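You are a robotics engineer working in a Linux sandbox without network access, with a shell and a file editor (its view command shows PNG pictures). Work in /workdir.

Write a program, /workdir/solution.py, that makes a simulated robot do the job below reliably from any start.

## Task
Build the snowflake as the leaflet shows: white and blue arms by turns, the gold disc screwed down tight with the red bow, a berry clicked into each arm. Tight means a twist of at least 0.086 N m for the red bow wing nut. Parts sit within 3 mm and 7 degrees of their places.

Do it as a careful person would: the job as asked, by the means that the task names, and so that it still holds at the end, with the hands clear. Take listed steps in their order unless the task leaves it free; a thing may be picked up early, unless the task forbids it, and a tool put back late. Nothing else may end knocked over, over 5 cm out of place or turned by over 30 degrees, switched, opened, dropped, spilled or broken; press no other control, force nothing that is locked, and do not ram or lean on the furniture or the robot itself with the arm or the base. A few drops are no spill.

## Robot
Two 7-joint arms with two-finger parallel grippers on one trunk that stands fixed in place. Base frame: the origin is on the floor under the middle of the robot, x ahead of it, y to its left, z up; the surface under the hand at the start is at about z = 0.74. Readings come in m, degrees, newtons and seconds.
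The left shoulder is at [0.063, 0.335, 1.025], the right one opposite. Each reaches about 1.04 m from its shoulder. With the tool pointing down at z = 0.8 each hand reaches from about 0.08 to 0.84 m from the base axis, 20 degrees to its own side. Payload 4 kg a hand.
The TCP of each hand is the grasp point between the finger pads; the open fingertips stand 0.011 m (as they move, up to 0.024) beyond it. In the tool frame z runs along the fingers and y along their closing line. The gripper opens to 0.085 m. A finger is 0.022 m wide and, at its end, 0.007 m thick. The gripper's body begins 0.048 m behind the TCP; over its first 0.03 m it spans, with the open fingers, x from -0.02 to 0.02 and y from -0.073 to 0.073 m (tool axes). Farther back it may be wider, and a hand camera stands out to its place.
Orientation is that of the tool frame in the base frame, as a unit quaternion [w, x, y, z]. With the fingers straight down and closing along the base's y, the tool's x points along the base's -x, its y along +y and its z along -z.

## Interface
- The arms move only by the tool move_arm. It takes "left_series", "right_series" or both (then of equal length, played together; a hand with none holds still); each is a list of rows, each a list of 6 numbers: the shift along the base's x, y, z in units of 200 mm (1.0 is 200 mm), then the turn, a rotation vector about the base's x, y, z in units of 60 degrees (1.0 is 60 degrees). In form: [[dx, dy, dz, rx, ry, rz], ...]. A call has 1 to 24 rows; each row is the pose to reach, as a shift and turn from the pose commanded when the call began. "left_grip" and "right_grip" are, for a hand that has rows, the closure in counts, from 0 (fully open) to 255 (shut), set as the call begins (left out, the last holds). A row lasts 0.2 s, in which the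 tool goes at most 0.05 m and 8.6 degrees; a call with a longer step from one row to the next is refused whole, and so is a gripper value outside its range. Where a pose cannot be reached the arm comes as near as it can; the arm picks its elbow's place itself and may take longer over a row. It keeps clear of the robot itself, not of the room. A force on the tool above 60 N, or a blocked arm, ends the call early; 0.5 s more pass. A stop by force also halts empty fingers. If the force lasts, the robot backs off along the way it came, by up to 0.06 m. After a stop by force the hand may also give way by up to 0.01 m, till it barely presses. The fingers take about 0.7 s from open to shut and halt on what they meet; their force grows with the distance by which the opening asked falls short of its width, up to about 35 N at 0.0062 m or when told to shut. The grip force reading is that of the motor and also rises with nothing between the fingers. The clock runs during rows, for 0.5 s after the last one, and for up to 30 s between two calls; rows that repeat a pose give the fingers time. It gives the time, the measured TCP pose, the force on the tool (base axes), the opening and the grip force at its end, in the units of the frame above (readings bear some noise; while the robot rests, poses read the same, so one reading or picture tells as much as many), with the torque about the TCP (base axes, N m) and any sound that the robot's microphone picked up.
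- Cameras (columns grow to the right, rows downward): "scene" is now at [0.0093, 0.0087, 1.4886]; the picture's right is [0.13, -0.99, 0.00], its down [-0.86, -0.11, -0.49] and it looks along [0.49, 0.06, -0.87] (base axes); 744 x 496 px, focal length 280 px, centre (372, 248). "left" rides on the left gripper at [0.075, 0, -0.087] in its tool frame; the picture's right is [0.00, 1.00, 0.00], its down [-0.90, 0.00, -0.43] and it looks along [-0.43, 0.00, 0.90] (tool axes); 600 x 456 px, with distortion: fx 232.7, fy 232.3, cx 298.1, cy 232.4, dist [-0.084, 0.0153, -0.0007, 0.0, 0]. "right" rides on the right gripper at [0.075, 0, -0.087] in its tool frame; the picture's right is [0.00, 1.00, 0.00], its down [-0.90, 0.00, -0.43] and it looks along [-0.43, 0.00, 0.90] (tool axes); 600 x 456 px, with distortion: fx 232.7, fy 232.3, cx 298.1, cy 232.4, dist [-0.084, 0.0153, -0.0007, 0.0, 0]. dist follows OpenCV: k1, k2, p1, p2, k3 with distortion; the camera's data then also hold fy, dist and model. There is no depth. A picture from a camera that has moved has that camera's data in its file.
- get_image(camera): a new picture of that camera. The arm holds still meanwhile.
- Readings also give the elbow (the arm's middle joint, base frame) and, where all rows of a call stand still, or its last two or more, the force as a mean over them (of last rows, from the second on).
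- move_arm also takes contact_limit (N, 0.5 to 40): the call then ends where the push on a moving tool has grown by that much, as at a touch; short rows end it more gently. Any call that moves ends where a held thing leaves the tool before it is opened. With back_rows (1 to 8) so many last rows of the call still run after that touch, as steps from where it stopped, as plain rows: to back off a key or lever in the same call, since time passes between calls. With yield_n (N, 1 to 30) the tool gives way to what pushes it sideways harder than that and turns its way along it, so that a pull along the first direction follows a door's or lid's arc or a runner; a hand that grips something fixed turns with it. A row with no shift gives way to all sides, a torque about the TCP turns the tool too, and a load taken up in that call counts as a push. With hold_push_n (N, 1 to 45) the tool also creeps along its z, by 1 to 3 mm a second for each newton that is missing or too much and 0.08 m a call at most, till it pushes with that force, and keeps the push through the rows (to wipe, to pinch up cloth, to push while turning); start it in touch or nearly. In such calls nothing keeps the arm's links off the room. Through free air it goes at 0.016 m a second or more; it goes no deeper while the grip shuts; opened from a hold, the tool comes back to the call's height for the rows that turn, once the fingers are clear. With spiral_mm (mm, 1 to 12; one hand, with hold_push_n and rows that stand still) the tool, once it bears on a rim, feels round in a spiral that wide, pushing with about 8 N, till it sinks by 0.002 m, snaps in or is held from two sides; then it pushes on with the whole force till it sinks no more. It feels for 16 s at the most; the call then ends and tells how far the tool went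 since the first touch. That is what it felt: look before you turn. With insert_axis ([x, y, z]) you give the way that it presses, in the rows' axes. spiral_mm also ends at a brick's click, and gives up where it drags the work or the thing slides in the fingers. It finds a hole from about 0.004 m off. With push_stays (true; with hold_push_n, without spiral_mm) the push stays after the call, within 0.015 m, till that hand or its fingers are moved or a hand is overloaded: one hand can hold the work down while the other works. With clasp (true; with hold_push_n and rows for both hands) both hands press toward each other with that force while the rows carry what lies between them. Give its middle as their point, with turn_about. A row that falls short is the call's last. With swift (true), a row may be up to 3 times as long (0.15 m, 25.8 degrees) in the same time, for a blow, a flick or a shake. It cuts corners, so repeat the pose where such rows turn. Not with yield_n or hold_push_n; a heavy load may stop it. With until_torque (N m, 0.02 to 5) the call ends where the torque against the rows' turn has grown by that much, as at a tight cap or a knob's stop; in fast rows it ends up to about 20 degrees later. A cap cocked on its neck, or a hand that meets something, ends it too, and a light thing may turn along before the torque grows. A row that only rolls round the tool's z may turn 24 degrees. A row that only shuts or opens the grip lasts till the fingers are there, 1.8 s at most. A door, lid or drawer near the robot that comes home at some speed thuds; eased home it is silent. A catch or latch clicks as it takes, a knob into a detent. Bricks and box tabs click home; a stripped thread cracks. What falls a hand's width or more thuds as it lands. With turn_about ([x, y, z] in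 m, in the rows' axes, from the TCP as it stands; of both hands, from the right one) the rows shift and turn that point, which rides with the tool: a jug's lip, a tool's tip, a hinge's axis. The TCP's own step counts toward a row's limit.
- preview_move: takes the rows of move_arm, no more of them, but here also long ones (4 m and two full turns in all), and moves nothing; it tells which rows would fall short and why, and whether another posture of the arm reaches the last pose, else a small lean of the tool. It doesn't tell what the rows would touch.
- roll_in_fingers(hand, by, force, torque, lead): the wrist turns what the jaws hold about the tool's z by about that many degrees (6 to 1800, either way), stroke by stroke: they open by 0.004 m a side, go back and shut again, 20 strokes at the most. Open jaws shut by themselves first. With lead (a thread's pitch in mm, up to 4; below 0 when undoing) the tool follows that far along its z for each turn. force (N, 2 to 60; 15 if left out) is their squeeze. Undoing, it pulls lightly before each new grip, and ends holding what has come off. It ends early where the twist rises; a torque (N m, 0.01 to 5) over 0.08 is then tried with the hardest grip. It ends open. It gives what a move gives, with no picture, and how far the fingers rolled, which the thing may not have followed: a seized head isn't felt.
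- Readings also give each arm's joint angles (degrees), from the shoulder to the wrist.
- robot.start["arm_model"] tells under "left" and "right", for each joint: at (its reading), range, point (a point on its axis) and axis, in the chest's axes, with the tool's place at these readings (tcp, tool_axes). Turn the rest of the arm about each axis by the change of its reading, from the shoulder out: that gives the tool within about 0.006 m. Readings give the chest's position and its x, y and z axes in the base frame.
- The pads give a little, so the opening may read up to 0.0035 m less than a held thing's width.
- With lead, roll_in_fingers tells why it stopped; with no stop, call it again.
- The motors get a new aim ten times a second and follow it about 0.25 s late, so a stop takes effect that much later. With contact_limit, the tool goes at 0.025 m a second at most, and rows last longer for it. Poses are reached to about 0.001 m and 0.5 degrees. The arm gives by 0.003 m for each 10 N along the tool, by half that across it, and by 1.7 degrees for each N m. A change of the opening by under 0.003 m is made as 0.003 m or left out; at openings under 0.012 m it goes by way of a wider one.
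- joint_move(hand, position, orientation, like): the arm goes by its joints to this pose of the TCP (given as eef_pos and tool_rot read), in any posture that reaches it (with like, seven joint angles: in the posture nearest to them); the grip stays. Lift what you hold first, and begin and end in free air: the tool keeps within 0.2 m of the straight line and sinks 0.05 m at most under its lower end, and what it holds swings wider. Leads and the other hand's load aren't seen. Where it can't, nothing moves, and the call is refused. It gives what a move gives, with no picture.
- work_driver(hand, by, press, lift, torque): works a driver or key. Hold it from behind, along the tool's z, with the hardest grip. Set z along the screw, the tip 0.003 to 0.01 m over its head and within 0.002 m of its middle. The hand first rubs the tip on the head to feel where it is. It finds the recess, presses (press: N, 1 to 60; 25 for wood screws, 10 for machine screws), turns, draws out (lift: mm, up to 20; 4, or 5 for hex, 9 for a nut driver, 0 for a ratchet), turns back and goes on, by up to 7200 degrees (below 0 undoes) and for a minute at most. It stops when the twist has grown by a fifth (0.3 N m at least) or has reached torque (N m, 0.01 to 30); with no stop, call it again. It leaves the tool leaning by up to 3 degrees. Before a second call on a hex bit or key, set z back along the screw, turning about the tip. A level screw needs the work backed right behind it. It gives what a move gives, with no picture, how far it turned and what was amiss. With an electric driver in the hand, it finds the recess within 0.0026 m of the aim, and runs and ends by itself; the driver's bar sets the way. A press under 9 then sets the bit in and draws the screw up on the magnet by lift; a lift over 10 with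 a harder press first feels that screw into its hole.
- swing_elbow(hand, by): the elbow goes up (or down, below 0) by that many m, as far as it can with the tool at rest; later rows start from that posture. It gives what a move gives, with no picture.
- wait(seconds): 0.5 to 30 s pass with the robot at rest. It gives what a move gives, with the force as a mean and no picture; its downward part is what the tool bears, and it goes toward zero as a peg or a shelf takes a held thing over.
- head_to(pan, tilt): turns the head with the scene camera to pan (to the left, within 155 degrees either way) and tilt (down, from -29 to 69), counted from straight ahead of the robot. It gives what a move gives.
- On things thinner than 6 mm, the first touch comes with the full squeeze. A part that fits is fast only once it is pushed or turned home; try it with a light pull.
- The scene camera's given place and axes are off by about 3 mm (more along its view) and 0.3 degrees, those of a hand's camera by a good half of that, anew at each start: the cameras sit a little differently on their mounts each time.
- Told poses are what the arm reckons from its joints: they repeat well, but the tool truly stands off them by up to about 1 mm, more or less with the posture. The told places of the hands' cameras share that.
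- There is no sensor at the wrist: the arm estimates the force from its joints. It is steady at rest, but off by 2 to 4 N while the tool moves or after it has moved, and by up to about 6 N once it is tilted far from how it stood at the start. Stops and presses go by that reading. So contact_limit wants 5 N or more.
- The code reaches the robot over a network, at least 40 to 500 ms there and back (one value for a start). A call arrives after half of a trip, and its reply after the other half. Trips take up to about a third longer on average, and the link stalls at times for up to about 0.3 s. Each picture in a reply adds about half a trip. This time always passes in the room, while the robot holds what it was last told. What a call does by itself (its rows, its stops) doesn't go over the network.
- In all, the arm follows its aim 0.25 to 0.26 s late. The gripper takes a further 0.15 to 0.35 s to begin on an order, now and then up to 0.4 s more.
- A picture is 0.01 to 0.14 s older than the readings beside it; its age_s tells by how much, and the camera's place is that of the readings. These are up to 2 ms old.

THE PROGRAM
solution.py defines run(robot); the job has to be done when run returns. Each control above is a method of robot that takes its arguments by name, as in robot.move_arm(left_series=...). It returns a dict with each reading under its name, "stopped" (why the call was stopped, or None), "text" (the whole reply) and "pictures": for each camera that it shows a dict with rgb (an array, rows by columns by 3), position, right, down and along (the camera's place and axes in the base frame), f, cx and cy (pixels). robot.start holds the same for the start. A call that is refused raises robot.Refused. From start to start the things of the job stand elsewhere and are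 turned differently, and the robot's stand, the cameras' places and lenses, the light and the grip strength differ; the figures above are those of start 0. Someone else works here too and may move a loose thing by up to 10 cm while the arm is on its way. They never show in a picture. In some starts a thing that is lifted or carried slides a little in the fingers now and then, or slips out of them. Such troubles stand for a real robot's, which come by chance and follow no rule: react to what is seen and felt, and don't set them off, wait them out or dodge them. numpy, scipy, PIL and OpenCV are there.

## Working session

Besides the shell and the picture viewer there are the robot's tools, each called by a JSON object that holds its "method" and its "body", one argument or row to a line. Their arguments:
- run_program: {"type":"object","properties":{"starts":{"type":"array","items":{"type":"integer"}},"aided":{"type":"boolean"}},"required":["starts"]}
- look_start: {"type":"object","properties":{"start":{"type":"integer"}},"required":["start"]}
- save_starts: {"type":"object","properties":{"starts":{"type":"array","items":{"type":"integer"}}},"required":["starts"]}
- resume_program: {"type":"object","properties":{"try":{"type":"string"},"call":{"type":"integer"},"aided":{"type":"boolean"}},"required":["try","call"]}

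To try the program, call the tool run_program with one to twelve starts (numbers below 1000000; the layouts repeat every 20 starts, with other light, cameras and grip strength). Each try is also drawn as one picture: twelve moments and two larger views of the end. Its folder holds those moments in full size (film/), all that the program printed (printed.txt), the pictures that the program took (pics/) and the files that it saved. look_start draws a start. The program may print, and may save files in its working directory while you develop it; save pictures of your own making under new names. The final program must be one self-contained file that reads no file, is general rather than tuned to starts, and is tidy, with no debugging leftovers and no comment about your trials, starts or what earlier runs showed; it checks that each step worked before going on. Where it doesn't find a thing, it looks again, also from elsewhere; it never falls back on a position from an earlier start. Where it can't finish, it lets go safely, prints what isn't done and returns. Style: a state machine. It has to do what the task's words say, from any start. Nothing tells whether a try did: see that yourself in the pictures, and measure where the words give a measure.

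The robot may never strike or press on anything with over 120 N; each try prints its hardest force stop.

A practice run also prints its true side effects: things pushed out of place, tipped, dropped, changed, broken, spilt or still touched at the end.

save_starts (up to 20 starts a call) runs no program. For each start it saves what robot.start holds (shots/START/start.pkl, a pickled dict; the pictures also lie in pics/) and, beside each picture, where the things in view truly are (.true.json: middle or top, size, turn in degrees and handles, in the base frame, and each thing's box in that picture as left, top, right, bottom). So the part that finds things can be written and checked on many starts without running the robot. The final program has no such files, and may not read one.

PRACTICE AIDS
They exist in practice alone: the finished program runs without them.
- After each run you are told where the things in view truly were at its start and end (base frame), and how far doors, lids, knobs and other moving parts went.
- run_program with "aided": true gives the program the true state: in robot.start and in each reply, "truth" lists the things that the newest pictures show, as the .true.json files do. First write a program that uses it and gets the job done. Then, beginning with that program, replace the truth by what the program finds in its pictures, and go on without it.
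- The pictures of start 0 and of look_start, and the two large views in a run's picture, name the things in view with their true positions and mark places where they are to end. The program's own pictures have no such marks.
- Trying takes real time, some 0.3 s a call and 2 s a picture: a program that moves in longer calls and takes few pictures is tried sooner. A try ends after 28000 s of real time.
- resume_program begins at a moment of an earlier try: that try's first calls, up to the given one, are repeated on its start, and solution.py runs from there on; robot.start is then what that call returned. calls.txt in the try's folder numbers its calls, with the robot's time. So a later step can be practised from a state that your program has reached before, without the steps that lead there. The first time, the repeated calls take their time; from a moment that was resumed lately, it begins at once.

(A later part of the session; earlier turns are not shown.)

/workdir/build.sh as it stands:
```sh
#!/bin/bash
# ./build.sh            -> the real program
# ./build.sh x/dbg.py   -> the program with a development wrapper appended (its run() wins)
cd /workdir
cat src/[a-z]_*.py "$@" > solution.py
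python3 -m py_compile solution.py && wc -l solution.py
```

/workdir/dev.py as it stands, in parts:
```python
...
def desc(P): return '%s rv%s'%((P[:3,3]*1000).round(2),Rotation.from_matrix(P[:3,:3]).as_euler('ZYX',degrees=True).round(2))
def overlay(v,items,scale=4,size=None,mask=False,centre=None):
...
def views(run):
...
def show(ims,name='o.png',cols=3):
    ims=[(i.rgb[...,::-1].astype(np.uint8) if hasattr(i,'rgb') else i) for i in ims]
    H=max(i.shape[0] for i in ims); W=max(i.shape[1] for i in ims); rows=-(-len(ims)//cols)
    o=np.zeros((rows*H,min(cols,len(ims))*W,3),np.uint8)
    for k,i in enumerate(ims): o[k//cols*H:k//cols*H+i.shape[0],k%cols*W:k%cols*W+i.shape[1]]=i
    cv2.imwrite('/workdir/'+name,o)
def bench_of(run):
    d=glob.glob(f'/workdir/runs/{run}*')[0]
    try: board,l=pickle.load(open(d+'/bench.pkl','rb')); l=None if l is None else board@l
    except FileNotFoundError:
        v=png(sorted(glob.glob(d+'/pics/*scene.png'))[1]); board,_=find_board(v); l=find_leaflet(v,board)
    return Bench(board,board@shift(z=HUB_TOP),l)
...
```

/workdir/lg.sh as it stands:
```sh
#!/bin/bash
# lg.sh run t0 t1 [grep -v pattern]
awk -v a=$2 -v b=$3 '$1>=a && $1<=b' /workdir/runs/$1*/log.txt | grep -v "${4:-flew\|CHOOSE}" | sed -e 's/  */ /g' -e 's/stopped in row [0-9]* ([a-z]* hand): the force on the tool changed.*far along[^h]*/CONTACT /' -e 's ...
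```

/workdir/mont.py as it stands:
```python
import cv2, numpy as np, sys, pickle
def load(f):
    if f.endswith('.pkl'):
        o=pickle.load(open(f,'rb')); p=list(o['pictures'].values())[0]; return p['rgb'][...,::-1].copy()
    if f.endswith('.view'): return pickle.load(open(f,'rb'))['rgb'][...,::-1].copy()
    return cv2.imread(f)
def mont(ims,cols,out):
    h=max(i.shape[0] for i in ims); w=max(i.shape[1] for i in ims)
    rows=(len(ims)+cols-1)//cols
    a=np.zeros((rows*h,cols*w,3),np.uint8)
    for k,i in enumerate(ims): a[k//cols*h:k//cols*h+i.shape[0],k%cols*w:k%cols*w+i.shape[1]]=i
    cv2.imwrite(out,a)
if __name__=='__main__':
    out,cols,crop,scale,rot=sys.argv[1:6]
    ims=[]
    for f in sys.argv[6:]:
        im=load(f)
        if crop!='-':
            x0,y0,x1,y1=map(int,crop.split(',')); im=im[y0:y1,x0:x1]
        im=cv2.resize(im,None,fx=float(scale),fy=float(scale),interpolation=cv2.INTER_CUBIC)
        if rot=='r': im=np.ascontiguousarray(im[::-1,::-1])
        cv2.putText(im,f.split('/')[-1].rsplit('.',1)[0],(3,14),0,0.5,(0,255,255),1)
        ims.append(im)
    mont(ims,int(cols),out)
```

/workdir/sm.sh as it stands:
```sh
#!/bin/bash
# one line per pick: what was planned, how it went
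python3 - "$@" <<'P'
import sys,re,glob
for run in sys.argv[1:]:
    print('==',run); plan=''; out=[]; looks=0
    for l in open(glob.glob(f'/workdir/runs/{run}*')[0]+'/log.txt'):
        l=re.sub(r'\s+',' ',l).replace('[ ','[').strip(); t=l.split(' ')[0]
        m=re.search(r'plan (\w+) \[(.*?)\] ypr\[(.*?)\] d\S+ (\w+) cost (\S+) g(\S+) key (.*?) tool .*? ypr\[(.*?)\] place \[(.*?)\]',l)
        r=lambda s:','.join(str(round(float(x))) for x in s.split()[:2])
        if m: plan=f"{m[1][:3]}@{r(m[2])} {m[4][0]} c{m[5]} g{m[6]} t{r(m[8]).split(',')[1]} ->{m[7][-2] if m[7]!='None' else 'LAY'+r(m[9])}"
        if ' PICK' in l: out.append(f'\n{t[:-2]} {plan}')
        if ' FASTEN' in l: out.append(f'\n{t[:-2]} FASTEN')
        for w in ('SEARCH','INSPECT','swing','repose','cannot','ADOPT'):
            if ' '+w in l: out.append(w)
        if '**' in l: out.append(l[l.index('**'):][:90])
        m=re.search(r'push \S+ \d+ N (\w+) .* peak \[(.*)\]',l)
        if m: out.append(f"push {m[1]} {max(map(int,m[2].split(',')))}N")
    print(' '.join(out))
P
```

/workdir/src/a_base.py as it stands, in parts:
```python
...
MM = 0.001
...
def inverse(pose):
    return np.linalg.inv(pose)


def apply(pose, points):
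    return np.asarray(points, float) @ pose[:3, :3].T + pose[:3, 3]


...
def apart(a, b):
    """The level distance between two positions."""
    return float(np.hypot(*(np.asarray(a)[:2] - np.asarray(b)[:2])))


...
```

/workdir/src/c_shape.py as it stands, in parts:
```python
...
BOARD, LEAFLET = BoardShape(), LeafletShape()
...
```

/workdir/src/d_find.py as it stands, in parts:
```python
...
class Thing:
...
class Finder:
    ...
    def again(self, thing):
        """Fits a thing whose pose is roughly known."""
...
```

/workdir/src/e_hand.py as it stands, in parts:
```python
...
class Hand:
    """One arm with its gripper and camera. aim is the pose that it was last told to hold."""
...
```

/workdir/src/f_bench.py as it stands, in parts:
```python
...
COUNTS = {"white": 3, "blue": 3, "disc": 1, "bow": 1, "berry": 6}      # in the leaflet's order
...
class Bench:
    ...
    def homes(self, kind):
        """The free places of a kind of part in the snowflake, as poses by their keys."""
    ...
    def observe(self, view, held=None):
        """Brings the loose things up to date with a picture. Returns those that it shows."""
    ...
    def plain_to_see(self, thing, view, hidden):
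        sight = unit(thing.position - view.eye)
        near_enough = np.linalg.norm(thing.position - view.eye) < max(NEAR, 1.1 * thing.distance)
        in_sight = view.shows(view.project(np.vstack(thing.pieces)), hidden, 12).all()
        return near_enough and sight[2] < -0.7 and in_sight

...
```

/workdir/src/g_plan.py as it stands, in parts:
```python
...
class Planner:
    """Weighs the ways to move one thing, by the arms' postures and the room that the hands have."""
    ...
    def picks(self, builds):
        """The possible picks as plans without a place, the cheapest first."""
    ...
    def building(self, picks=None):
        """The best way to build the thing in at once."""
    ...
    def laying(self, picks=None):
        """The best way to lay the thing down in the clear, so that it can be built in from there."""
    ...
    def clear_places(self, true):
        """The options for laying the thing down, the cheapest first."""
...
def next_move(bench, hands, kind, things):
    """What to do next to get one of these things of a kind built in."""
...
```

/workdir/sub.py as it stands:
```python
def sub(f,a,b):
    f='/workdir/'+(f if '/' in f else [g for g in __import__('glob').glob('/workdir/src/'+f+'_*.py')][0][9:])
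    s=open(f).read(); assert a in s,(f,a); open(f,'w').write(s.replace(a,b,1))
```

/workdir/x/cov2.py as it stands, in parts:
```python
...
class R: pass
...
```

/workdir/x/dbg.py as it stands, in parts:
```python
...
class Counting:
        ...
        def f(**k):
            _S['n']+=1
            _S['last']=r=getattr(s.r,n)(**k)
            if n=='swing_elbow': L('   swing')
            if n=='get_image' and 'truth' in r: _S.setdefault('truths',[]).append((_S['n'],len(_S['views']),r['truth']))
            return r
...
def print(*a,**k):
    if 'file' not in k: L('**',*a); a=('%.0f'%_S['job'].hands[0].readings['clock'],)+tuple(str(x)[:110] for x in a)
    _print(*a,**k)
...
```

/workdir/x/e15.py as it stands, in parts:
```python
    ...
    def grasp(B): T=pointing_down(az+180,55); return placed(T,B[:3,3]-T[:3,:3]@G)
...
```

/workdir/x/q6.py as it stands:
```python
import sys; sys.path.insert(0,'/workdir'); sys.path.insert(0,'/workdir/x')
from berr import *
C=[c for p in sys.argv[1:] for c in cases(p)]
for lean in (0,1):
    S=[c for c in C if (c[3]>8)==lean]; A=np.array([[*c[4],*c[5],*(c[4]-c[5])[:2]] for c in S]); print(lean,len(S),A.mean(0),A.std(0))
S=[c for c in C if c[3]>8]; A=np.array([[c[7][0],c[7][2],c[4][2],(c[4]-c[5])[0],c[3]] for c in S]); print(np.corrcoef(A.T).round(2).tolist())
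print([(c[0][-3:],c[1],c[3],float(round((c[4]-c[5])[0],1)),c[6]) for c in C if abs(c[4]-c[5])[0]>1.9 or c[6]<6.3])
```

```bash
cd /workdir && cat > x/q7.py <<'EOF'
import sys; sys.path.insert(0,'/workdir'); sys.path.insert(0,'/workdir/x')
from dev import *
V=views('042_start155'); B=bench_of('042_start155')
print(desc(B.board), desc(B.board@B.leaflet))
L=B.board@B.leaflet
print(apply(inverse(L),[.6505,.2083,.7479]))
show([overlay(V[i],[(LEAFLET,L)],1,600,centre=(300,228)) for i in (161,163,167)])
EOF
./py x/q7.py; grep -n "LEAFLET" src/c_shape.py src/d_find.py; grep -n "leaflet" runs/042_start155/log.txt | head
```

```text
[ 477.74 -100.21  749.01] rv[-0.  0.  0.] [ 769.95 -137.05  739.59] rv[ 3.53 -0.03  0.05]
[-0.098  0.352  0.008]
src/c_shape.py:195:        depth, width, height = LEAFLET_SIZE
src/c_shape.py:196:        foot, run = shift(-depth / 2, 0, 5 * MM), [LEAFLET_LEAN, height - 5 * MM]
src/c_shape.py:218:BOARD, LEAFLET = BoardShape(), LeafletShape()
src/d_find.py:72:    scores = contrast(view, LEAFLET.fixed_edges[0], poses, 2.5)
src/d_find.py:74:    rough = best_fit([view], LEAFLET, [poses[i] for i in np.argsort(-scores)[:10]], slack).pose
src/d_find.py:76:    leaflet = best_fit([view], LEAFLET, near, slack, reaches=(2, 1.5))
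```

View /workdir/o.png

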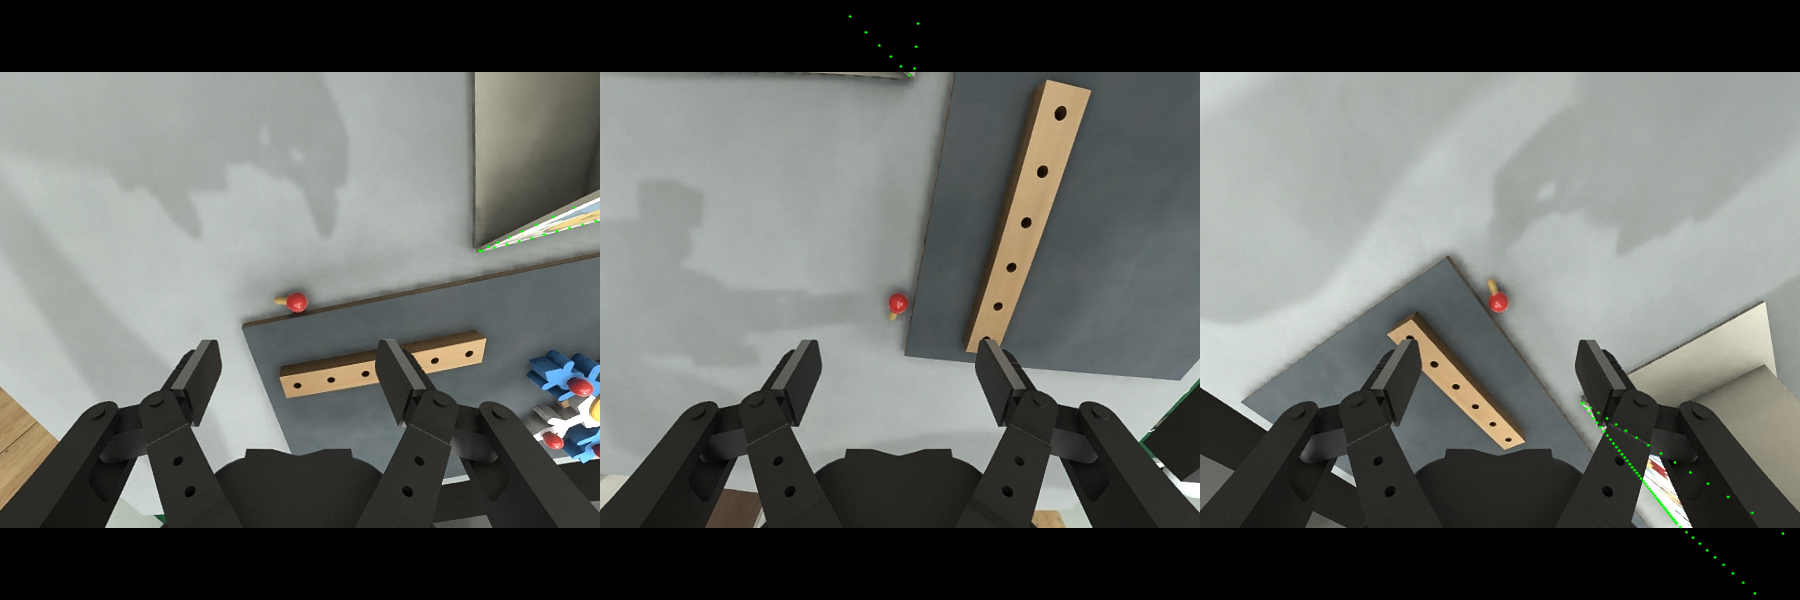

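```bash
cd /workdir && cat > x/q8.py <<'EOF'
import sys; sys.path.insert(0,'/workdir'); sys.path.insert(0,'/workdir/x')
from dev import *
from cov2 import R
B=bench_of('042_start155')
st=pickle.load(open('/workdir/shots/15/start.pkl','rb'))
hands=[Hand(R(),k,dict(st)) for k in ('left','right')]
for h in hands: h.aim=h.parking
for k in COUNTS:
    for key,p in list(B.homes(k).items())[:5 if k=='berry' else 9]: B.built[key]=Thing(k,p)
P=np.eye(4); P[:3,3]=[.6505,.2082,.7479]; P[:3,:3]=Rotation.from_euler('ZYX',[-99.4,72.3,-.1],degrees=True).as_matrix()
t=Thing('berry',P,.1); B.loose=[t]
pl=Planner(B,hands,t)
pk=pl.picks(False); print(len(pk),[(round(p.cost,1),p.hand.name,round(p.grasp.cost,1),p.grasp.true) for p in pk[:8]])
print(pl.building().cost, pl.laying().cost, len(pl.clear_places(True)), len(pl.clear_places(False)))
print(next_move(B,hands,'berry',[t]).cost)
print(B.homes('berry').keys())
EOF
./py x/q8.py; grep -n "plan berry\|plan none\|\*\*\|sight ('berry\|ADOPT" runs/042_start155/log.txt | cut -c1-210 | head -50
```

```text
42 [(np.float64(5.7), 'left', 4.4, False), (np.float64(6.3), 'left', 3.8, False), (np.float64(7.0), 'left', 4.4, False), (np.float64(7.0), 'left', 4.4, False), (np.float64(7.0), 'left', 5.7, False), (np.float64(7.1), 'left', 5.7, False), (np.float64(7.6), 'left', 3.8, False), (np.float64(8.2), 'left', 4.4, False)]
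inf 21.690472307337693 2082 1041
21.690472307337693
dict_keys([('berry', 5)])
240: 341.5 ** pick: the right hand fell short: stopped in row 2 (right hand): the held thing left the tool; the commanded pose is now the measured one
397: 643.1   plan berry [576.8 105.2 770.4] ypr[-0.  0.  0.] d0.15 right cost 1.1 g0.0 key ('berry', 0) tool [576.8 105.2 789.9] ypr[ 60.   0. 180.] place [ 559.1 -100.3  774.5] ypr[0. 0. 0.]
405: 652.6   plan berry [577.4 105.7 770.2] ypr[-0. -0.  0.] d0.17 right cost 0.6 g0.0 key ('berry', 0) tool [577.4 105.7 789.7] ypr[120.   0. 180.] place [ 559.1 -100.3  774.5] ypr[0. 0. 0.]
428: 677.4    sight ('berry', 0) [-0.2 -0.4 -0.6] ypr[-0.  0.  0.] m 1.00 seen 1.00
430: 677.4   plan berry [577.6 135.6 770.5] ypr[ 0. -0.  0.] d0.16 left cost 1.3 g0.0 key ('berry', 1) tool [577.6 135.6 790. ] ypr[ -0.   0. 180.] place [517.5 -29.2 774.5] ypr[0. 0. 0.]
439: 694.4   plan berry [578.1 134.3 770.1] ypr[-0. -0. -0.] d0.18 left cost 0.2 g0.0 key ('berry', 1) tool [578.1 134.3 789.6] ypr[-60.   0. 180.] place [517.5 -29.2 774.5] ypr[0. 0. 0.]
462: 719.8    sight ('berry', 1) [-0.3 -0.1 -0.2] ypr[-0.  0. -0.] m 1.00 seen 1.00
464: 719.8   plan berry [534.4 107.6 756.6] ypr[  51.2   89.1 -177.9] d0.20 left cost 1.0 g0.0 key None tool [532.4 105.4 776.6] ypr[ 49.1   0.  180. ] place [492.7  99.8 757.1] ypr[150.  71.   0.]
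472: 733.2   plan berry [534.9 106.6 756.4] ypr[ 43.4  89.8 174.2] d0.17 left cost 1.7 g0.0 key None tool [533.  104.3 776.4] ypr[ 49.2   0.  180. ] place [492.7  99.8 757.1] ypr[150.  71.   0.]
491: 758.5   plan berry [492.4 100.9 756.6] ypr[145.5  73.7   0.2] d0.17 right cost 3.1 g0.0 key ('berry', 2) tool [481.6 108.5 772.9] ypr[-34.8 -55.  180. ] place [437.4 -30.3 774.5] ypr[100.   0.   0.]
500: 777.5   plan berry [493.  100.8 756.5] ypr[145.5  72.8   0.1] d0.18 right cost 1.2 g0.0 key ('berry', 2) tool [482.1 108.4 772.8] ypr[-34.6 -55.  180. ] place [437.4 -30.3 774.5] ypr[180.   0.   0.]
525: 806.7    ADOPT berry [439.  -29.4 775.4] ypr[ 0. -0. -0.]
532: 812.8    sight ('berry', 2) [-0.1 -0.4  1.6] ypr[ 0. -0.  0.] m 0.96 seen 1.00
538: 826.5    sight ('berry', 2) [ 0.3 -0.1  1.9] ypr[-0. -0.  0.] m 0.88 seen 1.00
540: 826.5   plan berry [514.6 253.4 756.6] ypr[ 178.1   89.7 -170.5] d0.19 left cost 1.7 g0.5 key None tool [517.6 252.8 776.6] ypr[-11.4   0.  180. ] place [527.7 204.8 757.1] ypr[-90.  71.   0.]
549: 843.1   plan berry [514.3 254.4 756.6] ypr[-15.4  89.8  -3.9] d0.18 left cost 1.0 g0.5 key None tool [517.3 253.8 776.6] ypr[-11.5   0.  180. ] place [527.7 204.8 757.1] ypr[-90.  71.   0.]
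568: 870.9   plan berry [525.3 204.6 756.6] ypr[-95.   72.6  -0.3] d0.18 left cost 2.3 g0.0 key ('berry', 3) tool [524.2 191.4 772.9] ypr[  85.3  -55.  -180. ] place [397.  -99.5 774.5] ypr[0. 0. 0.]
577: 890.6   plan berry [525.  205.6 756.5] ypr[-95.2  72.7  -0.2] d0.19 left cost 1.9 g0.0 key ('berry', 3) tool [523.9 192.5 772.8] ypr[ 85. -55. 180.] place [397.  -99.5 774.5] ypr[20.  0.  0.]
600: 924.6    sight ('berry', 3) [ 0.2 -0.3  1.2] ypr[0. 0. 0.] m 1.00 seen 1.00
602: 924.6   plan berry [605.6 173.5 756.6] ypr[169.1  89.5   3.2] d0.20 left cost 5.2 g1.2 key None tool [612.4 171.8 776.6] ypr[-14.   0. 180.] place [527.7 204.8 759. ] ypr[-90.  71.   0.]
611: 940.3   plan berry [605.5 173.4 756.4] ypr[164.8  89.7  -1.7] d0.18 left cost 4.0 g1.2 key None tool [612.3 171.7 776.4] ypr[-13.5   0.  180. ] place [527.7 204.8 759.1] ypr[-90.  71.   0.]
630: 966.3   plan berry [525.4 203.7 756.5] ypr[-91.7  73.7   0.1] d0.17 left cost 2.1 g0.0 key ('berry', 4) tool [525.  190.5 772.9] ypr[ 88.2 -55.  180. ] place [ 438.2 -171.   774.5] ypr[0. 0. 0.]
639: 978.9   plan berry [525.2 205.2 756.4] ypr[-92.   72.6   0.2] d0.19 left cost 1.9 g0.0 key ('berry', 4) tool [524.6 192.  772.7] ypr[ 87.8 -55.  180. ] place [ 438.2 -171.   774.5] ypr[0. 0. 0.]
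671:1021.4    sight ('berry', 4) [0.1 0.1 1. ] ypr[0. 0. 0.] m 0.83 seen 1.00
673:1021.4   plan none
682:1038.1   plan none
690:1048.2   plan none
698:1056.8   plan none
706:1066.5   plan none
713:1080.6 ** choose: there is no way to take the berry
718:1082.2   plan none
725:1092.3 ** choose: there is no way to take the berry
730:1093.8   plan none
737:1105.6 ** choose: there is no way to take the berry
742:1107.2   plan none
749:1117.0 ** choose: there is no way to take the berry
754:1118.7   plan none
761:1133.2 ** choose: there is no way to take the berry
766:1134.8   plan none
773:1144.7 ** choose: there is no way to take the berry
778:1146.4   plan none
785:1157.0 ** choose: there is no way to take the berry
790:1158.6   plan none
797:1168.4 ** choose: there is no way to take the berry
802:1169.9   plan none
809:1178.5 ** choose: there is no way to take the berry
814:1180.0   plan none
821:1189.5 ** choose: there is no way to take the berry
826:1191.1   plan none
833:1205.5 ** choose: there is no way to take the berry
```

{"method": "save_starts", "body": {
  "starts": [155]
}}

```text
shots/155: start.pkl, pics/000_scene.true.json, pics/000_right.true.json, pics/000_left.true.json
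```

```bash
cd /workdir && sed -n 660,700p runs/042_start155/log.txt | cut -c1-200; sed -n 1,60p src/c_shape.py | head -5; grep -n "def hand_cloud" -B3 -A25 src/*.py
```

```text
1007.3   look 156 call 655 left [ 426.8 -169.4  806. ] ypr[-179.    17.8  179.7] gap 0.0152
1007.3    held [-4.5 -0.5 20. ] ypr[-179.2  -17.9  179.3] m 0.79 [0.94 0.66]
1007.3    seat ('berry', 4) [ 437.4 -170.4  774.8] ypr[0. 0. 0.] m 0.98 seen 0.48
1008.9   look 157 call 657 left [ 426.9 -170.6  806.3] ypr[-179.    17.8  179.7] gap 0.0152
1008.9    held [-4.5 -0.5 20. ] ypr[-179.2  -17.9  179.3] m 0.80 [0.92 0.7 ]
1008.9    seat ('berry', 4) [ 437.5 -170.4  774.7] ypr[0. 0. 0.] m 0.96 seen 0.51
1013.0    sink 8.0 of 10.0 [0.2 2.1 1.3] None heard: snap
1018.3    push 4.5 22 N True [ 427.8 -170.5  791.5] ypr[179.8  18.2 179.3] peak [4, 7, 10, 8, 1]
1019.7    grip 24.0 -> 23.6 0.2
1021.4   look 158 call 667 left [ 428.2 -170.3  841.8] ypr[179.8  18.  179.3] gap 0.0236
1021.4    seat ('berry', 4) [ 437.8 -170.8  774.9] ypr[0. 0. 0.] m 0.82 seen 0.86
1021.4    sight ('berry', 4) [0.1 0.1 1. ] ypr[0. 0. 0.] m 0.83 seen 1.00
1021.4 CHOOSE call 667 cpu 68
1021.4   plan none
1021.4    swing
1033.6    flew left [650.5 210.3 824.7] ypr[-12.4   0.5 180. ] [ 23.  53.  24.  68. -21.  64.  14.]
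1033.6   look 159 call 672 left [649.7 208.7 825.1] ypr[ -12.4    0.2 -180. ] gap 0.0852
1033.6    saw ber[650, 208, 748]t73 missing []
1038.1    flew left [650.8 210.  825.7] ypr[ -67.2    0.3 -179.9] [ 17.  51.  12.  68. -10.  62.  62.]
1038.1   look 160 call 675 left [649.8 209.3 825.6] ypr[ -67.2    0.2 -179.9] gap 0.0852
1038.1    revised berry [650.6 208.1 748. ] ypr[-99.4  72.7   0.1] t73 m 1.00 [1.   0.97]
1038.1 CHOOSE call 675 cpu 69
1038.1   plan none
1043.3    flew left [650.9 208.4 825.2] ypr[-12.4   0.3 179.8] [ 23.  53.  25.  68. -22.  64.  15.]
1043.3   look 161 call 678 left [650.1 207.  825.4] ypr[-12.5   0.1 179.9] gap 0.0852
1043.3    saw ber[650, 208, 748]t72 missing []
1048.2    flew left [650.7 208.3 825.2] ypr[-67.6   0.1 179.9] [ 17.  52.  12.  68. -11.  62.  63.]
1048.2   look 162 call 681 left [649.7 207.6 825.2] ypr[ -67.5   -0.  -180. ] gap 0.0852
1048.2    revised berry [650.5 208.2 747.9] ypr[-99.4  72.3  -0.1] t72 m 1.00 [1.   0.99]
1048.2 CHOOSE call 681 cpu 71
1048.2   plan none
1052.1    flew left [650.6 208.3 825.3] ypr[ -82.3    0.2 -180. ] [16. 51.  8. 68. -7. 61. 75.]
1052.1   look 163 call 684 left [649.5 207.7 825.3] ypr[ -82.3    0.1 -179.9] gap 0.0852
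1052.1    saw ber[650, 208, 748]t72 missing []
1056.8    flew left [650.5 208.4 825.3] ypr[-137.5    0.4 -180. ] [  9.  51.  -5.  68.   5.  61. 123.]
1056.8   look 164 call 687 left [650.  208.2 825.6] ypr[-137.5    0.3  180. ] gap 0.0852
1056.8    revised berry [650.4 208.2 747.9] ypr[-100.2   71.7   -0.1] t72 m 1.00 [1.   0.99]
1056.8 CHOOSE call 687 cpu 72
1056.8   plan none
1061.8    flew left [650.9 209.  825.7] ypr[-82.3   0.1 179.9] [15. 51.  7. 68. -6. 61. 75.]
1061.8   look 165 call 690 left [650.  208.6 826.1] ypr[-82.4   0.  179.9] gap 0.0852
# ---------------------------------------------------------------- the parts' shapes

# Colour mixes that are high on a part and fall across its edge.
WHITE = (0.34, 0.33, 0.33)
BLUE = (-0.7, 0.0, 1.0)
src/b_view.py-114-    return np.vstack([surface(pieces[:4], 3.5 * MM), surface(pieces[4:], 10 * MM)])
src/b_view.py-115-
src/b_view.py-116-
src/b_view.py:117:def hand_cloud(*gaps):
src/b_view.py-118-    """Points all over the hand, with the fingers at each of these openings."""
src/b_view.py-119-    return np.vstack([WRIST_CLOUD] + [finger_cloud(round(gap / MM)) for gap in gaps])
src/b_view.py-120-
src/b_view.py-121-
```

```bash
cd /workdir && sed -i 's#shots/15/#shots/155/#' x/q8.py && cat >> x/q8.py <<'EOF'
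V=views('042_start155')
B.leaflet_doubt=1*MM
for i in (159,161,163,169):
    B.loose=[]; f=B.observe(V[i]); print(i,[(t.kind,desc(t.pose)) for t in B.loose])
    pl=Planner(B,hands,f[0]); pk=pl.picks(False); print(len(pk),[(round(float(p.cost),1),p.hand.name,round(p.grasp.cost,1),p.grasp.true) for p in pk[:4]], pl.laying().cost)
EOF
./py x/q8.py; grep -n "CALIBRATE\|seat ('arm\|seat ('disc" runs/042_start155/log.txt | tail -3; cat x/cov2.py | head -20
```

```text
42 [(np.float64(5.7), 'left', 4.4, False), (np.float64(6.3), 'left', 3.8, False), (np.float64(7.0), 'left', 4.4, False), (np.float64(7.0), 'left', 4.4, False), (np.float64(7.0), 'left', 5.7, False), (np.float64(7.1), 'left', 5.7, False), (np.float64(7.6), 'left', 3.8, False), (np.float64(8.2), 'left', 4.4, False)]
inf 21.690472307337693 2082 1041
21.690472307337693
dict_keys([('berry', 5)])
159 [('berry', '[650.38 208.02 747.61] rv[-99.48  72.86   0.29]')]
37 [(5.7, 'left', 4.4, False), (6.3, 'left', 3.8, False), (7.0, 'left', 4.4, False), (7.0, 'left', 4.4, False)] 21.69034091200718
161 [('berry', '[650.24 208.15 747.59] rv[-99.12  72.38   0.3 ]')]
37 [(5.7, 'left', 4.4, False), (6.3, 'left', 3.8, False), (7.0, 'left', 4.4, False), (7.0, 'left', 5.7, False)] 21.6898228554555
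163 [('berry', '[650.4  208.32 747.57] rv[-99.42  71.6    0.16]')]
37 [(5.7, 'left', 4.4, False), (6.3, 'left', 3.8, False), (7.0, 'left', 4.4, False), (7.0, 'left', 4.4, False)] 21.690660830429763
169 [('berry', '[650.21 208.26 747.58] rv[-99.45  72.54   0.13]')]
37 [(5.7, 'left', 4.4, False), (6.3, 'left', 3.8, False), (7.0, 'left', 4.4, False), (7.0, 'left', 5.7, False)] 21.68975236796171
282: 377.8    seat ('disc', 0) [ 477.2 -100.4  767. ] ypr[0.1 0.  0. ] m 1.00 seen 0.42
285: 379.4    seat ('disc', 0) [ 477.4 -100.3  767. ] ypr[0. 0. 0.] m 1.00 seen 0.42
289: 386.3    seat ('disc', 0) [478.  -99.9 767. ] ypr[0.2 0.  0. ] m 0.99 seen 0.72
import sys; sys.path.insert(0,'/workdir')
from dev import *
from multiprocessing import Pool
import re
class R: pass
LEAF={}
for f in sorted(glob.glob('/workdir/runs/0[23]*/bench.pkl')):
    n=int(re.search(r'start(\d+)',f)[1])%20
    b,l=pickle.load(open(f,'rb'))
    if l is not None: LEAF[n]=l
def trial(seed,ret=False):
    rng=np.random.default_rng(seed); n=seed%20
    st=pickle.load(open(f'/workdir/shots/{n}/start.pkl','rb'))
    hands=[Hand(R(),k,dict(st)) for k in ('left','right')]
    for h in hands: h.aim=h.parking
    B=true_bench(n); B.leaflet=LEAF.get(n,B.leaflet); B.leaflet_doubt=MM
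    t=B.loose[seed//20%len(B.loose)]; kind=t.kind; B.loose.remove(t)
    rel=B.relief(CLEAR*MM)
    for _ in range(3000):
        a=rng.uniform(0,2*np.pi); r=rng.uniform(.03,.1); p=t.position+[r*np.cos(a),r*np.sin(a),0]; p[2]=0; yaw=rng.uniform(0,360)
```

```bash
cd /workdir && grep -n "class Thing" -B2 -A40 src/*.py | cut -d- -f3- | head -60; grep -n "saw" runs/042_start155/log.txt | grep -o "^[0-9]*: *[0-9.]*\|ber\[6[3-7][0-9], [12][0-9][0-9], 7[0-9][0-9]\]t[0-9]*" | tr '\n' ' ' | sed 's/ \([0-9]*: \)/\n\1/g' | grep ber | head -20
```

```text
@dataclass(eq=False)
src/d_find.py:103:class Thing:
    kind: str
    pose: np.ndarray
    distance: float = 0.0       # from the camera that measured it
    troubles: int = 0
    layings: int = 0
    fast: bool = False          # of a built-in bow or berry: it is screwed tight or clicked home

    @property
    def position(self):
        return self.pose[:3, 3]

    @property
    def pieces(self):
        return [apply(self.pose, piece) for piece in SHAPES[self.kind].pieces]

    def same_as(self, other):
        near = 11 * MM if self.kind == "berry" else 22 * MM
        return self.kind == other.kind and apart(self.position, other.position) < near


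class Finder:
    """Finds the loose parts in a picture. With a second one from another side, it is sure of heights and tilts."""
    HEIGHTS = {"white": ARM_THICK, "blue": ARM_THICK, "disc": 0.0}      # of their origins over what they lie on

    def __init__(self, bench, views, hidden):
        self.bench, self.views, self.hidden = bench, views, hidden
        self.view = views[0]

    @cached_property
    def top(self):
        x, y, z = self.bench.board[:3, 3]
        return TopView(self.view, z + 12 * MM, (x - 0.24, x + 0.42, y - 0.68, y + 0.68), self.hidden[0])

    def all(self):
        things = []
        for kind, pose in self.arms() + self.discs() + self.red_things():
            thing = Thing(kind, pose, np.linalg.norm(pose[:3, 3] - self.view.eye))
            if not any(thing.same_as(other) for other in things):
                things.append(thing)
        return things
13:  40.5 ber[650, 209, 748]t72
16:  46.3 ber[650, 209, 748]t73
26:  72.9 ber[645, 199, 759]t0
36:  86.6 ber[650, 208, 748]t73
401: 647.1 ber[650, 209, 748]t72
435: 689.2 ber[650, 208, 748]t72
496: 771.6 ber[650, 208, 748]t72
545: 838.5 ber[650, 208, 748]t73
566: 870.9 ber[651, 208, 748]t72
572: 882.3 ber[651, 209, 748]t72
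607: 935.5 ber[650, 208, 748]t72
628: 966.3 ber[651, 208, 748]t73
634: 971.4 ber[650, 209, 748]t72 677:1033.6 ber[650, 208, 748]t73 685:1043.3 ber[650, 208, 748]t72 693:1052.1 ber[650, 208, 748]t72 701:1061.8 ber[650, 209, 748]t72 709:1076.0 ber[651, 208, 748]t73 716:1082.2 ber[650, 208, 748]t73 721:1087.8 ber[650, 208, 748]t73 728:1093.8 ber[650, 208, 748]t72 733:1101.1 ber[651, 208, 748]t73 740:1107.2 ber[651, 209, 748]t71 745:1112.3 ber[651, 208, 748]t72 752:1118.7 ber[651, 208, 748]t72 757:1128.6 ber[651, 208, 748]t89 764:1134.8 ber[651, 208, 748]t90 769:1140.2 ber[650, 208, 748]t73 776:1146.4 ber[651, 208, 748]t73 781:1152.4 ber[651, 208, 748]t72 788:1158.6 ber[650, 208, 748]t73 793:1164.0 ber[650, 208, 748]t72 800:1169.9 ber[650, 208, 748]t72 805:1173.8 ber[651, 208, 748]t71 812:1180.0 ber[651, 208, 748]t72 817:1185.1 ber[650, 208, 748]t72 824:1191.1 ber[651, 208, 748]t72 829:1200.9 ber[650, 209, 748]t90 836:1207.2 ber[650, 208, 748]t73 841:1212.5 ber[650, 208, 748]t73 848:1218.7 ber[650, 208, 748]t73 853:1226.4 ber[650, 209, 748]t72 860:1232.6 ber[651, 208, 748]t72 865:1237.9 ber[651, 208, 748]t72 872:1244.3 ber[650, 208, 748]t72 877:1254.4 ber[650, 208, 748]t73 884:1260.5 ber[650, 208, 748]t90 889:1266.4 ber[651, 208, 748]t73 896:1272.5 ber[650, 208, 748]t73 901:1278.2 ber[650, 208, 748]t72 908:1284.3 ber[650, 208, 748]t72 913:1289.7 ber[650, 208, 748]t72 920:1296.0 ber[650, 208, 748]t73 925:1300.0 ber[651, 208, 748]t72 932:1306.2 ber[651, 208, 748]t72 937:1311.7 ber[650, 208, 748]t72 944:1317.9 ber[651, 208, 748]t72 949:1327.2 ber[650, 208, 748]t73 956:1333.4 ber[650, 208, 748]t72 961:1338.4 ber[650, 208, 748]t90 968:1344.6 ber[650, 208, 748]t73 973:1351.8 ber[651, 208, 748]t73 980:1358.3 ber[650, 208, 748]t72 985:1363.4 ber[651, 208, 748]t72 992:1369.5 ber[651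, 209, 748]t71 997:1379.3 ber[651, 208, 748]t73 1004:1385.6 ber[651, 208, 748]t73 1009:1390.9 ber[650, 208, 748]t90 1016:1397.0 ber[650, 209, 748]t73 1021:1402.5 ber[650, 208, 748]t72 1028:1408.8 ber[650, 208, 748]t72 1033:1414.2 ber[651, 208, 748]t72 1040:1420.5 ber[650, 208, 748]t72 1045:1424.6 ber[650, 208, 748]t72 1052:1430.9 ber[651, 208, 748]t72 1057:1436.4 ber[650, 208, 748]t72 1064:1442.7 ber[651, 208, 748]t72 1069:1452.3 ber[650, 208, 748]t73 1076:1458.6 ber[650, 208, 748]t73 1081:1463.9 ber[650, 208, 748]t73 1088:1470.2 ber[651, 208, 748]t73 1093:1477.9 ber[650, 208, 748]t73 1100:1483.9 ber[650, 208, 748]t72 1105:1489.3 ber[651, 208, 748]t72 1112:1495.7 ber[651, 208, 748]t72 1117:1505.6 ber[650, 208, 748]t90 1124:1511.8 ber[650, 208, 748]t90 1129:1517.1 ber[650, 208, 748]t90 1136:1523.4 ber[650, 209, 748]t73 1141:1529.2 ber[650, 208, 748]t73 1148:1535.3 ber[651, 209, 748]t72 1153:1540.6 ber[651, 208, 748]t72 1160:1546.8 ber[650, 208, 748]t72 1165:1550.6 ber[650, 208, 748]t72 
```

```bash
cd /workdir && cat > x/p13.py <<'EOF'
import sys; sys.path.insert(0,'/workdir')
from sub import sub
sub('f', """            if twin is None and self.plain_to_see(old, view, hidden):
                self.loose.remove(old)
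""", """            counted_twice = twin in self.loose
            if counted_twice or twin is None and self.plain_to_see(old, view, hidden):
                self.loose.remove(old)
""")
sub('f', """    def of_kind(self, kind):
""", """    def forget_around(self, thing):
        \"\"\"Forgets a thing's neighbours, so that they count only if they are seen again.\"\"\"
        self.loose = [other for other in self.loose if other is thing or apart(other.position, thing.position) > 0.08]

    def of_kind(self, kind):
""")
sub('j', """        if thing.troubles > 2:
            raise Setback""", """        if thing.troubles > 2:
            bench.forget_around(thing)
            raise Setback""")
EOF
python3 x/p13.py && ./build.sh x/dbg.py && awk 'length>120{print FILENAME": "FNR": "length}' src/*.py; for s in 153 154 156 157 158 159 160 161 162 163 170; do python3 x/jud.py 042_start$s | cut -c1-200; done; ./py x/q6.py 042 2>&1 | tail -4
```

```text
2343 solution.py
153 hub [ 2. -1.] 0.0 y [ 1.   0.7  0.5 -1.  -1.9 -1.6] yaw [ 1.  0.  0. -1. -2. -2.] max arm 2.1 berry 2.4 | abs arm 1.9 berry 1.4
[ 0.  -0.4 -0.7] [0.9 1.2 1.1]
154 hub [1. 0.] -2.0 y [1.5 0.9 0.4 1.5 2.  1.7] yaw [2. 2. 0. 1. 1. 2.] max arm 2.2 berry 2.1 | abs arm 3.1 berry 3.6
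[0.1 1.4 1.3] [0.9 0.5 0.7]
156 hub [-1.  1.] 0.0 y [ 0.  -0.5 -0.7  0.  -0.5  0.2] yaw [ 1.  0.  0.  0.  0. -1.] max arm 1.1 berry 1.9 | abs arm 2.0 berry 2.1
[ 0.1 -0.3  0. ] [0.7 0.3 0.6]
157 hub [0. 0.] -1.0 y [0.3 0.2 1.  1.2 1.1 0.1] yaw [0. 1. 2. 1. 2. 0.] max arm 2.1 berry 2.3 | abs arm 1.8 berry 2.3
[-0.4  0.7  1. ] [0.9 0.5 0.8]
158 hub [ 1. -1.] 0.0 y [-1.  -1.  -1.2  0.  -0.2  1. ] yaw [-1. -1. -1.  1.  0.  1.] max arm 1.3 berry 1.4 | abs arm 2.8 berry 2.6
[ 0.1 -0.4 -0.2] [0.4 0.8 0.9]
159 hub [1. 0.] 0.0 y [ 0.   0.8  0.2  0.  -1.   0.2] yaw [-1.  0.  0.  0. -1.  0.] max arm 1.6 berry 1.9 | abs arm 1.8 berry 1.8
[ 0.1  0.  -0.3] [0.6 0.6 0.5]
160 hub [0. 0.] -1.0 y [1.3 1.6 0.6 0.3 0.2 0.1] yaw [1. 1. 0. 1. 1. 0.] max arm 1.6 berry 1.8 | abs arm 1.2 berry 1.7
[-0.1  0.7  0.7] [0.4 0.6 0.5]
161 hub [-1.  0.] 0.0 y [ 0.   0.3 -0.3 -1.  -0.7  0.2] yaw [ 0.  0.  1.  0. -1.  1.] max arm 1.4 berry 1.3 | abs arm 1.7 berry 1.7
[-0.2 -0.2  0.2] [0.6 0.5 0.7]
162 hub [1. 0.] -1.0 y [-0.7 -0.8  0.6  0.3  0.2  0.1] yaw [ 0. -1.  1.  1.  1.  0.] max arm 1.8 berry 1.9 | abs arm 3.1 berry 3.3
[-0.3 -0.1  0.3] [0.8 0.5 0.7]
163 hub [0. 1.] 0.0 y [ 0.  -0.2 -0.7  0.   1.2 -0.8] yaw [ 0.  0. -1.  0.  1.  0.] max arm 1.6 berry 1.4 | abs arm 1.2 berry 1.7
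[-0.  -0.1  0. ] [0.7 0.7 0.6]
170 hub [1. 0.] 0.0 y [ 0.  -0.2 -0.3  0.  -1.  -1.2] yaw [-1.  1.  0.  0. -1. -2.] max arm 1.2 berry 1.9 | abs arm 1.9 berry 1.6
[ 0.3 -0.5 -0.5] [0.5 0.5 1. ]
0 18 [-1.3 -0.1 -0.2 -0.9 -0.2 -0.1 -0.4  0.1] [0.5 0.8 0.6 0.4 0.6 0.1 0.5 0.4]
1 53 [-0.5 -0.   0.3 -0.4 -0.1 -0.  -0.1  0. ] [0.8 0.5 0.5 0.5 0.6 0.2 0.7 0.5]
[[1.0, 0.69, 0.24, 0.25, 0.1], [0.69, 1.0, 0.08, 0.07, 0.24], [0.24, 0.08, 1.0, 0.68, 0.02], [0.25, 0.07, 0.68, 1.0, 0.28], [0.1, 0.24, 0.02, 0.28, 1.0]]
[('162', 101, 18, 1.9, 7.5)]
```

```bash
cd /workdir && ./sm.sh 042 | cut -c1-170; W=190 ./lg.sh 042_start159 60 100; W=190 ./lg.sh 042_start159 545 600
```

```text
== 042

79 whi@358,115 r c1.5 g0.0 t1 ->2 
115 whi@383,248 r c1.9 g0.0 t1 ->0 
144 whi@358,-285 r c7.1 g3.2 t1 ->4 
181 blu@358,-215 l c0.3 g0.0 t1 ->1 
212 blu@361,-422 r c1.8 g0.8 t-8 ->5 
239 blu@358,131 r c4.5 g3.8 t0 ->LAY394,115 
270 blu@392,115 r c0.9 g0.0 t0 ->3 
295 dis@481,-240 r c0.2 g0.0 t0 ->0 swing 
322 bow@488,-384 r c0.3 g0.0 t0 ->0 
354 FASTEN 
531 ber@479,125 r c0.3 g0.0 t0 ->0 push True 13N 
559 ber@479,156 r c0.2 g0.0 t0 ->1 push True 11N 
591 ber@479,245 l c0.2 g0.0 t0 ->2 push True 12N 
625 ber@482,-111 l c1.5 g0.5 t0 ->LAY289,-215 swing 
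665 ber@288,-216 l c1.2 g0.0 t-55 ->3 push True 10N 
699 ber@524,197 l c2.3 g0.5 t0 ->LAY289,-215 swing 
741 ber@290,-216 l c1.2 g0.0 t-55 ->4 push True 14N 
773 ber@399,325 l c21.0 g4.6 t20 ->LAY394,115 
801 ber@390,115 l c0.2 g0.0 t0 ->5 push True 11N INSPECT swing INSPECT INSPECT ** The snowflake is built.
 60.9 look 8 call 37 right [336.9 -168.1 1019. ] ypr[-0.3 -10.2 -179.8] gap 0.0853
 60.9 saw whi[407, -284, 767]t0 whi[408, 115, 767]t0 whi[364, 278, 767]t0 blu[404, -173, 767]t0 blu[409, 186, 767]t1 blu[438, -423, 767]t15 dis[529, -256, 749]t1 ber[617, 188, 748]t73 ber[57
 65.5 look 9 call 40 right [426.5 -378.5 1019.4] ypr[-0.1 -10. 180. ] gap 0.0853
 65.5 saw whi[408, -284, 767]t0 whi[408, 115, 767]t0 blu[439, -426, 763]t14 blu[405, -174, 767]t0 dis[529, -256, 749]t1 ber[575, -102, 757]t92 bow[490, -338, 749]t0 missing []
 65.5 plan white [408.3 -284.2 767.1] ypr[0. 0.3 0.1] d0.37 right cost 2.7 g1.0 key ('arm', 0) tool [408.3 -284.2 773.1] ypr[0. 0.3 -179.9] place [497.8 -49.4 767. ] ypr[-0.1 0. 0. ]
 65.5 APPROACH call 40 cpu 14
 71.0 look 10 call 43 right [407.1 -283.4 822.8] ypr[-0.2 0.2 -179.7] gap 0.0573
 71.0 saw whi[408, -284, 767]t0 blu[405, -175, 767]t0 blu[439, -426, 762]t15 dis[528, -256, 749]t0 bow[489, -338, 749]t0 missing []
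 75.5 look 11 call 46 right [408. -283.9 823.3] ypr[-54.8 0.3 179.9] gap 0.0573
 75.5 revised white [407.8 -284.4 766.1] ypr[-0.1 0.1 0.4] t0 m 0.95 [0.94 1. ]
 75.5 plan white [407.8 -284.4 766.1] ypr[-0.1 0.1 0.4] d0.16 right cost 2.3 g1.0 key ('arm', 0) tool [407.8 -284.5 772.1] ypr[-0.1 0.1 -179.6] place [497.8 -49.4 767. ] ypr[-0.1 0. 0. ]
 75.5 PICK call 46 cpu 16
 81.2 sink 28.2 of 28.0 [-1.5 0.8 1.8] None 
 81.2 look 12 call 50 right [407.2 -284.1 772.1] ypr[-0.2 -0.1 -179.4] gap 0.0573
 81.2 ** pick: the white arm is not between the fingers
 81.2 RECOVER call 50 cpu 16
 82.0 grip 57.0 -> 57.3 0.1
 83.6 look 13 call 53 right [406.7 -283.7 835.4] ypr[-0.2 -0.1 -179.4] gap 0.0573
 83.6 saw whi[342, -273, 767]t0 blu[404, -175, 767]t0 blu[439, -425, 763]t15 dis[528, -256, 749]t1 bow[489, -338, 749]t0 missing []
 83.6 plan white [408.1 114.8 767.1] ypr[-0.1 0.1 0. ] d0.45 right cost 2.8 g1.0 key ('arm', 2) tool [408.1 114.8 773.1] ypr[179.9 -0.1 180. ] place [393. 11.4 767. ] ypr[119.9 0. 0. ]
 83.6 APPROACH call 53 cpu 18
 92.2 look 14 call 57 right [407.9 114.7 823.3] ypr[-179.9 -0.1 179.9] gap 0.0532
 92.2 saw whi[407, 116, 767]t0 whi[362, 277, 767]t0 blu[407, 185, 767]t0 ber[446, 358, 747]t71 missing []
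 92.2 swing
 98.7 look 15 call 61 right [408. 114.6 823.1] ypr[125.1 -0.2 -179.9] gap 0.0532
 98.7 revised white [407.1 115.8 766.1] ypr[-0.1 -0.4 -0.2] t0 m 0.97 [0.97 1. ]
 98.7 plan white [407.1 115.8 766.1] ypr[-0.1 -0.4 -0.2] d0.16 right cost 2.5 g1.0 key ('arm', 2) tool [407. 115.8 772.1] ypr[179.9 0.4 -179.8] place [393. 11.4 767. ] ypr[119.9 0. 0. ]
 98.7 PICK call 61 cpu 19
 547.9 grip 53.0 -> 52.4 0.0
 547.9 look 92 call 436 right [427.5 -47.4 807.4] ypr[32.3 0.3 -179.7] gap 0.0524
 547.9 seat ('bow', 0) [428.7 -48. 781. ] ypr[0. 0. 0.] m 0.67 seen 0.52
 547.9 sight ('bow', 0) [-0.6 0.2 0.2] ypr[155.6 1.1 0.5] m 0.88 seen 1.00
 549.5 plan berry [555.2 195.1 767.9] ypr[0. 0. -0.] d0.25 right cost 2.2 g1.2 key ('berry', 0) tool [554. 195.1 788.8] ypr[-0. -18. 180.] place [508.8 -49.2 774.5] ypr[80. 0. 0.]
 549.5 APPROACH call 437 cpu 38
 553.9 look 93 call 440 right [554. 196.2 839.1] ypr[0.1 -17.7 -179.7] gap 0.0237
 553.9 saw ber[616, 189, 748]t72 ber[583, 209, 757]t90 ber[560, 189, 757]t90 missing []
 558.5 look 94 call 443 right [554.1 195.8 839.2] ypr[-56.2 -10. -164.8] gap 0.0237
 558.5 revised berry [559.3 189.2 756.2] ypr[123.7 88.1 11.4] t88 m 1.00 [1. 1.]
 558.5 plan berry [559.3 189.2 756.2] ypr[123.7 88.1 11.4] d0.19 right cost 46.6 g4.6 key None tool [557.8 182.4 780.5] ypr[-160. 20. -180.] place [443.1 115.8 757.1] ypr[-150. 88.2 0. ]
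 558.5 APPROACH call 443 cpu 40
 569.5 look 95 call 447 right [557.6 182.5 831.3] ypr[-160. 20.1 -179.9] gap 0.0344
 569.5 saw ber[490, 252, 757]t91 ber[559, 189, 757]t90 ber[582, 209, 756]t91 ber[616, 189, 747]t74 missing []
 573.7 look 96 call 450 right [558.2 182.1 830.7] ypr[143.2 11.7 163.1] gap 0.0344
 573.7 revised berry [559.6 189.5 756.2] ypr[95.8 89.7 -16.4] t90 m 1.00 [1. 1.]
 573.7 plan none
 573.7 ** approach: there is no way to take the berry
 573.7 RECOVER call 450 cpu 42
 575.0 look 97 call 452 right [558.2 181.6 834.7] ypr[143.2 11.7 163.2] gap 0.0344
 575.0 saw ber[490, 251, 757]t91 ber[559, 189, 757]t90 ber[590, 208, 748]t89 ber[616, 189, 748]t73 missing []
 575.0 plan berry [490.4 251.5 756.8] ypr[22.2 89. 173.7] d0.15 left cost 1.4 g0.0 key None tool [487.8 250.1 776.8] ypr[28.5 0. 180. ] place [478.4 255.8 757.1] ypr[-90. 71. 0.]
 575.0 APPROACH call 452 cpu 46
 588.9 look 98 call 457 left [486.2 250.5 827. ] ypr[28.3 -0.1 -179.8] gap 0.0237
 588.9 saw ber[616, 189, 748]t71 ber[583, 209, 757]t90 ber[559, 189, 757]t89 ber[445, 357, 748]t88 ber[490, 251, 757]t91 missing []
 592.9 look 99 call 460 left [487.2 251.3 827.4] ypr[-26.2 -0. -179.9] gap 0.0237
 592.9 revised berry [489.9 251.3 756.5] ypr[25.4 89.3 176. ] t91 m 1.00 [1. 1.]
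 592.9 plan berry [489.9 251.3 756.5] ypr[25.4 89.3 176. ] d0.17 left cost 0.7 g0.0 key None tool [487.2 249.8 776.5] ypr[29.4 0. 180. ] place [478.4 255.8 757.1] ypr[-90. 71. 0.]
 592.9 PICK call 460 cpu 49
```

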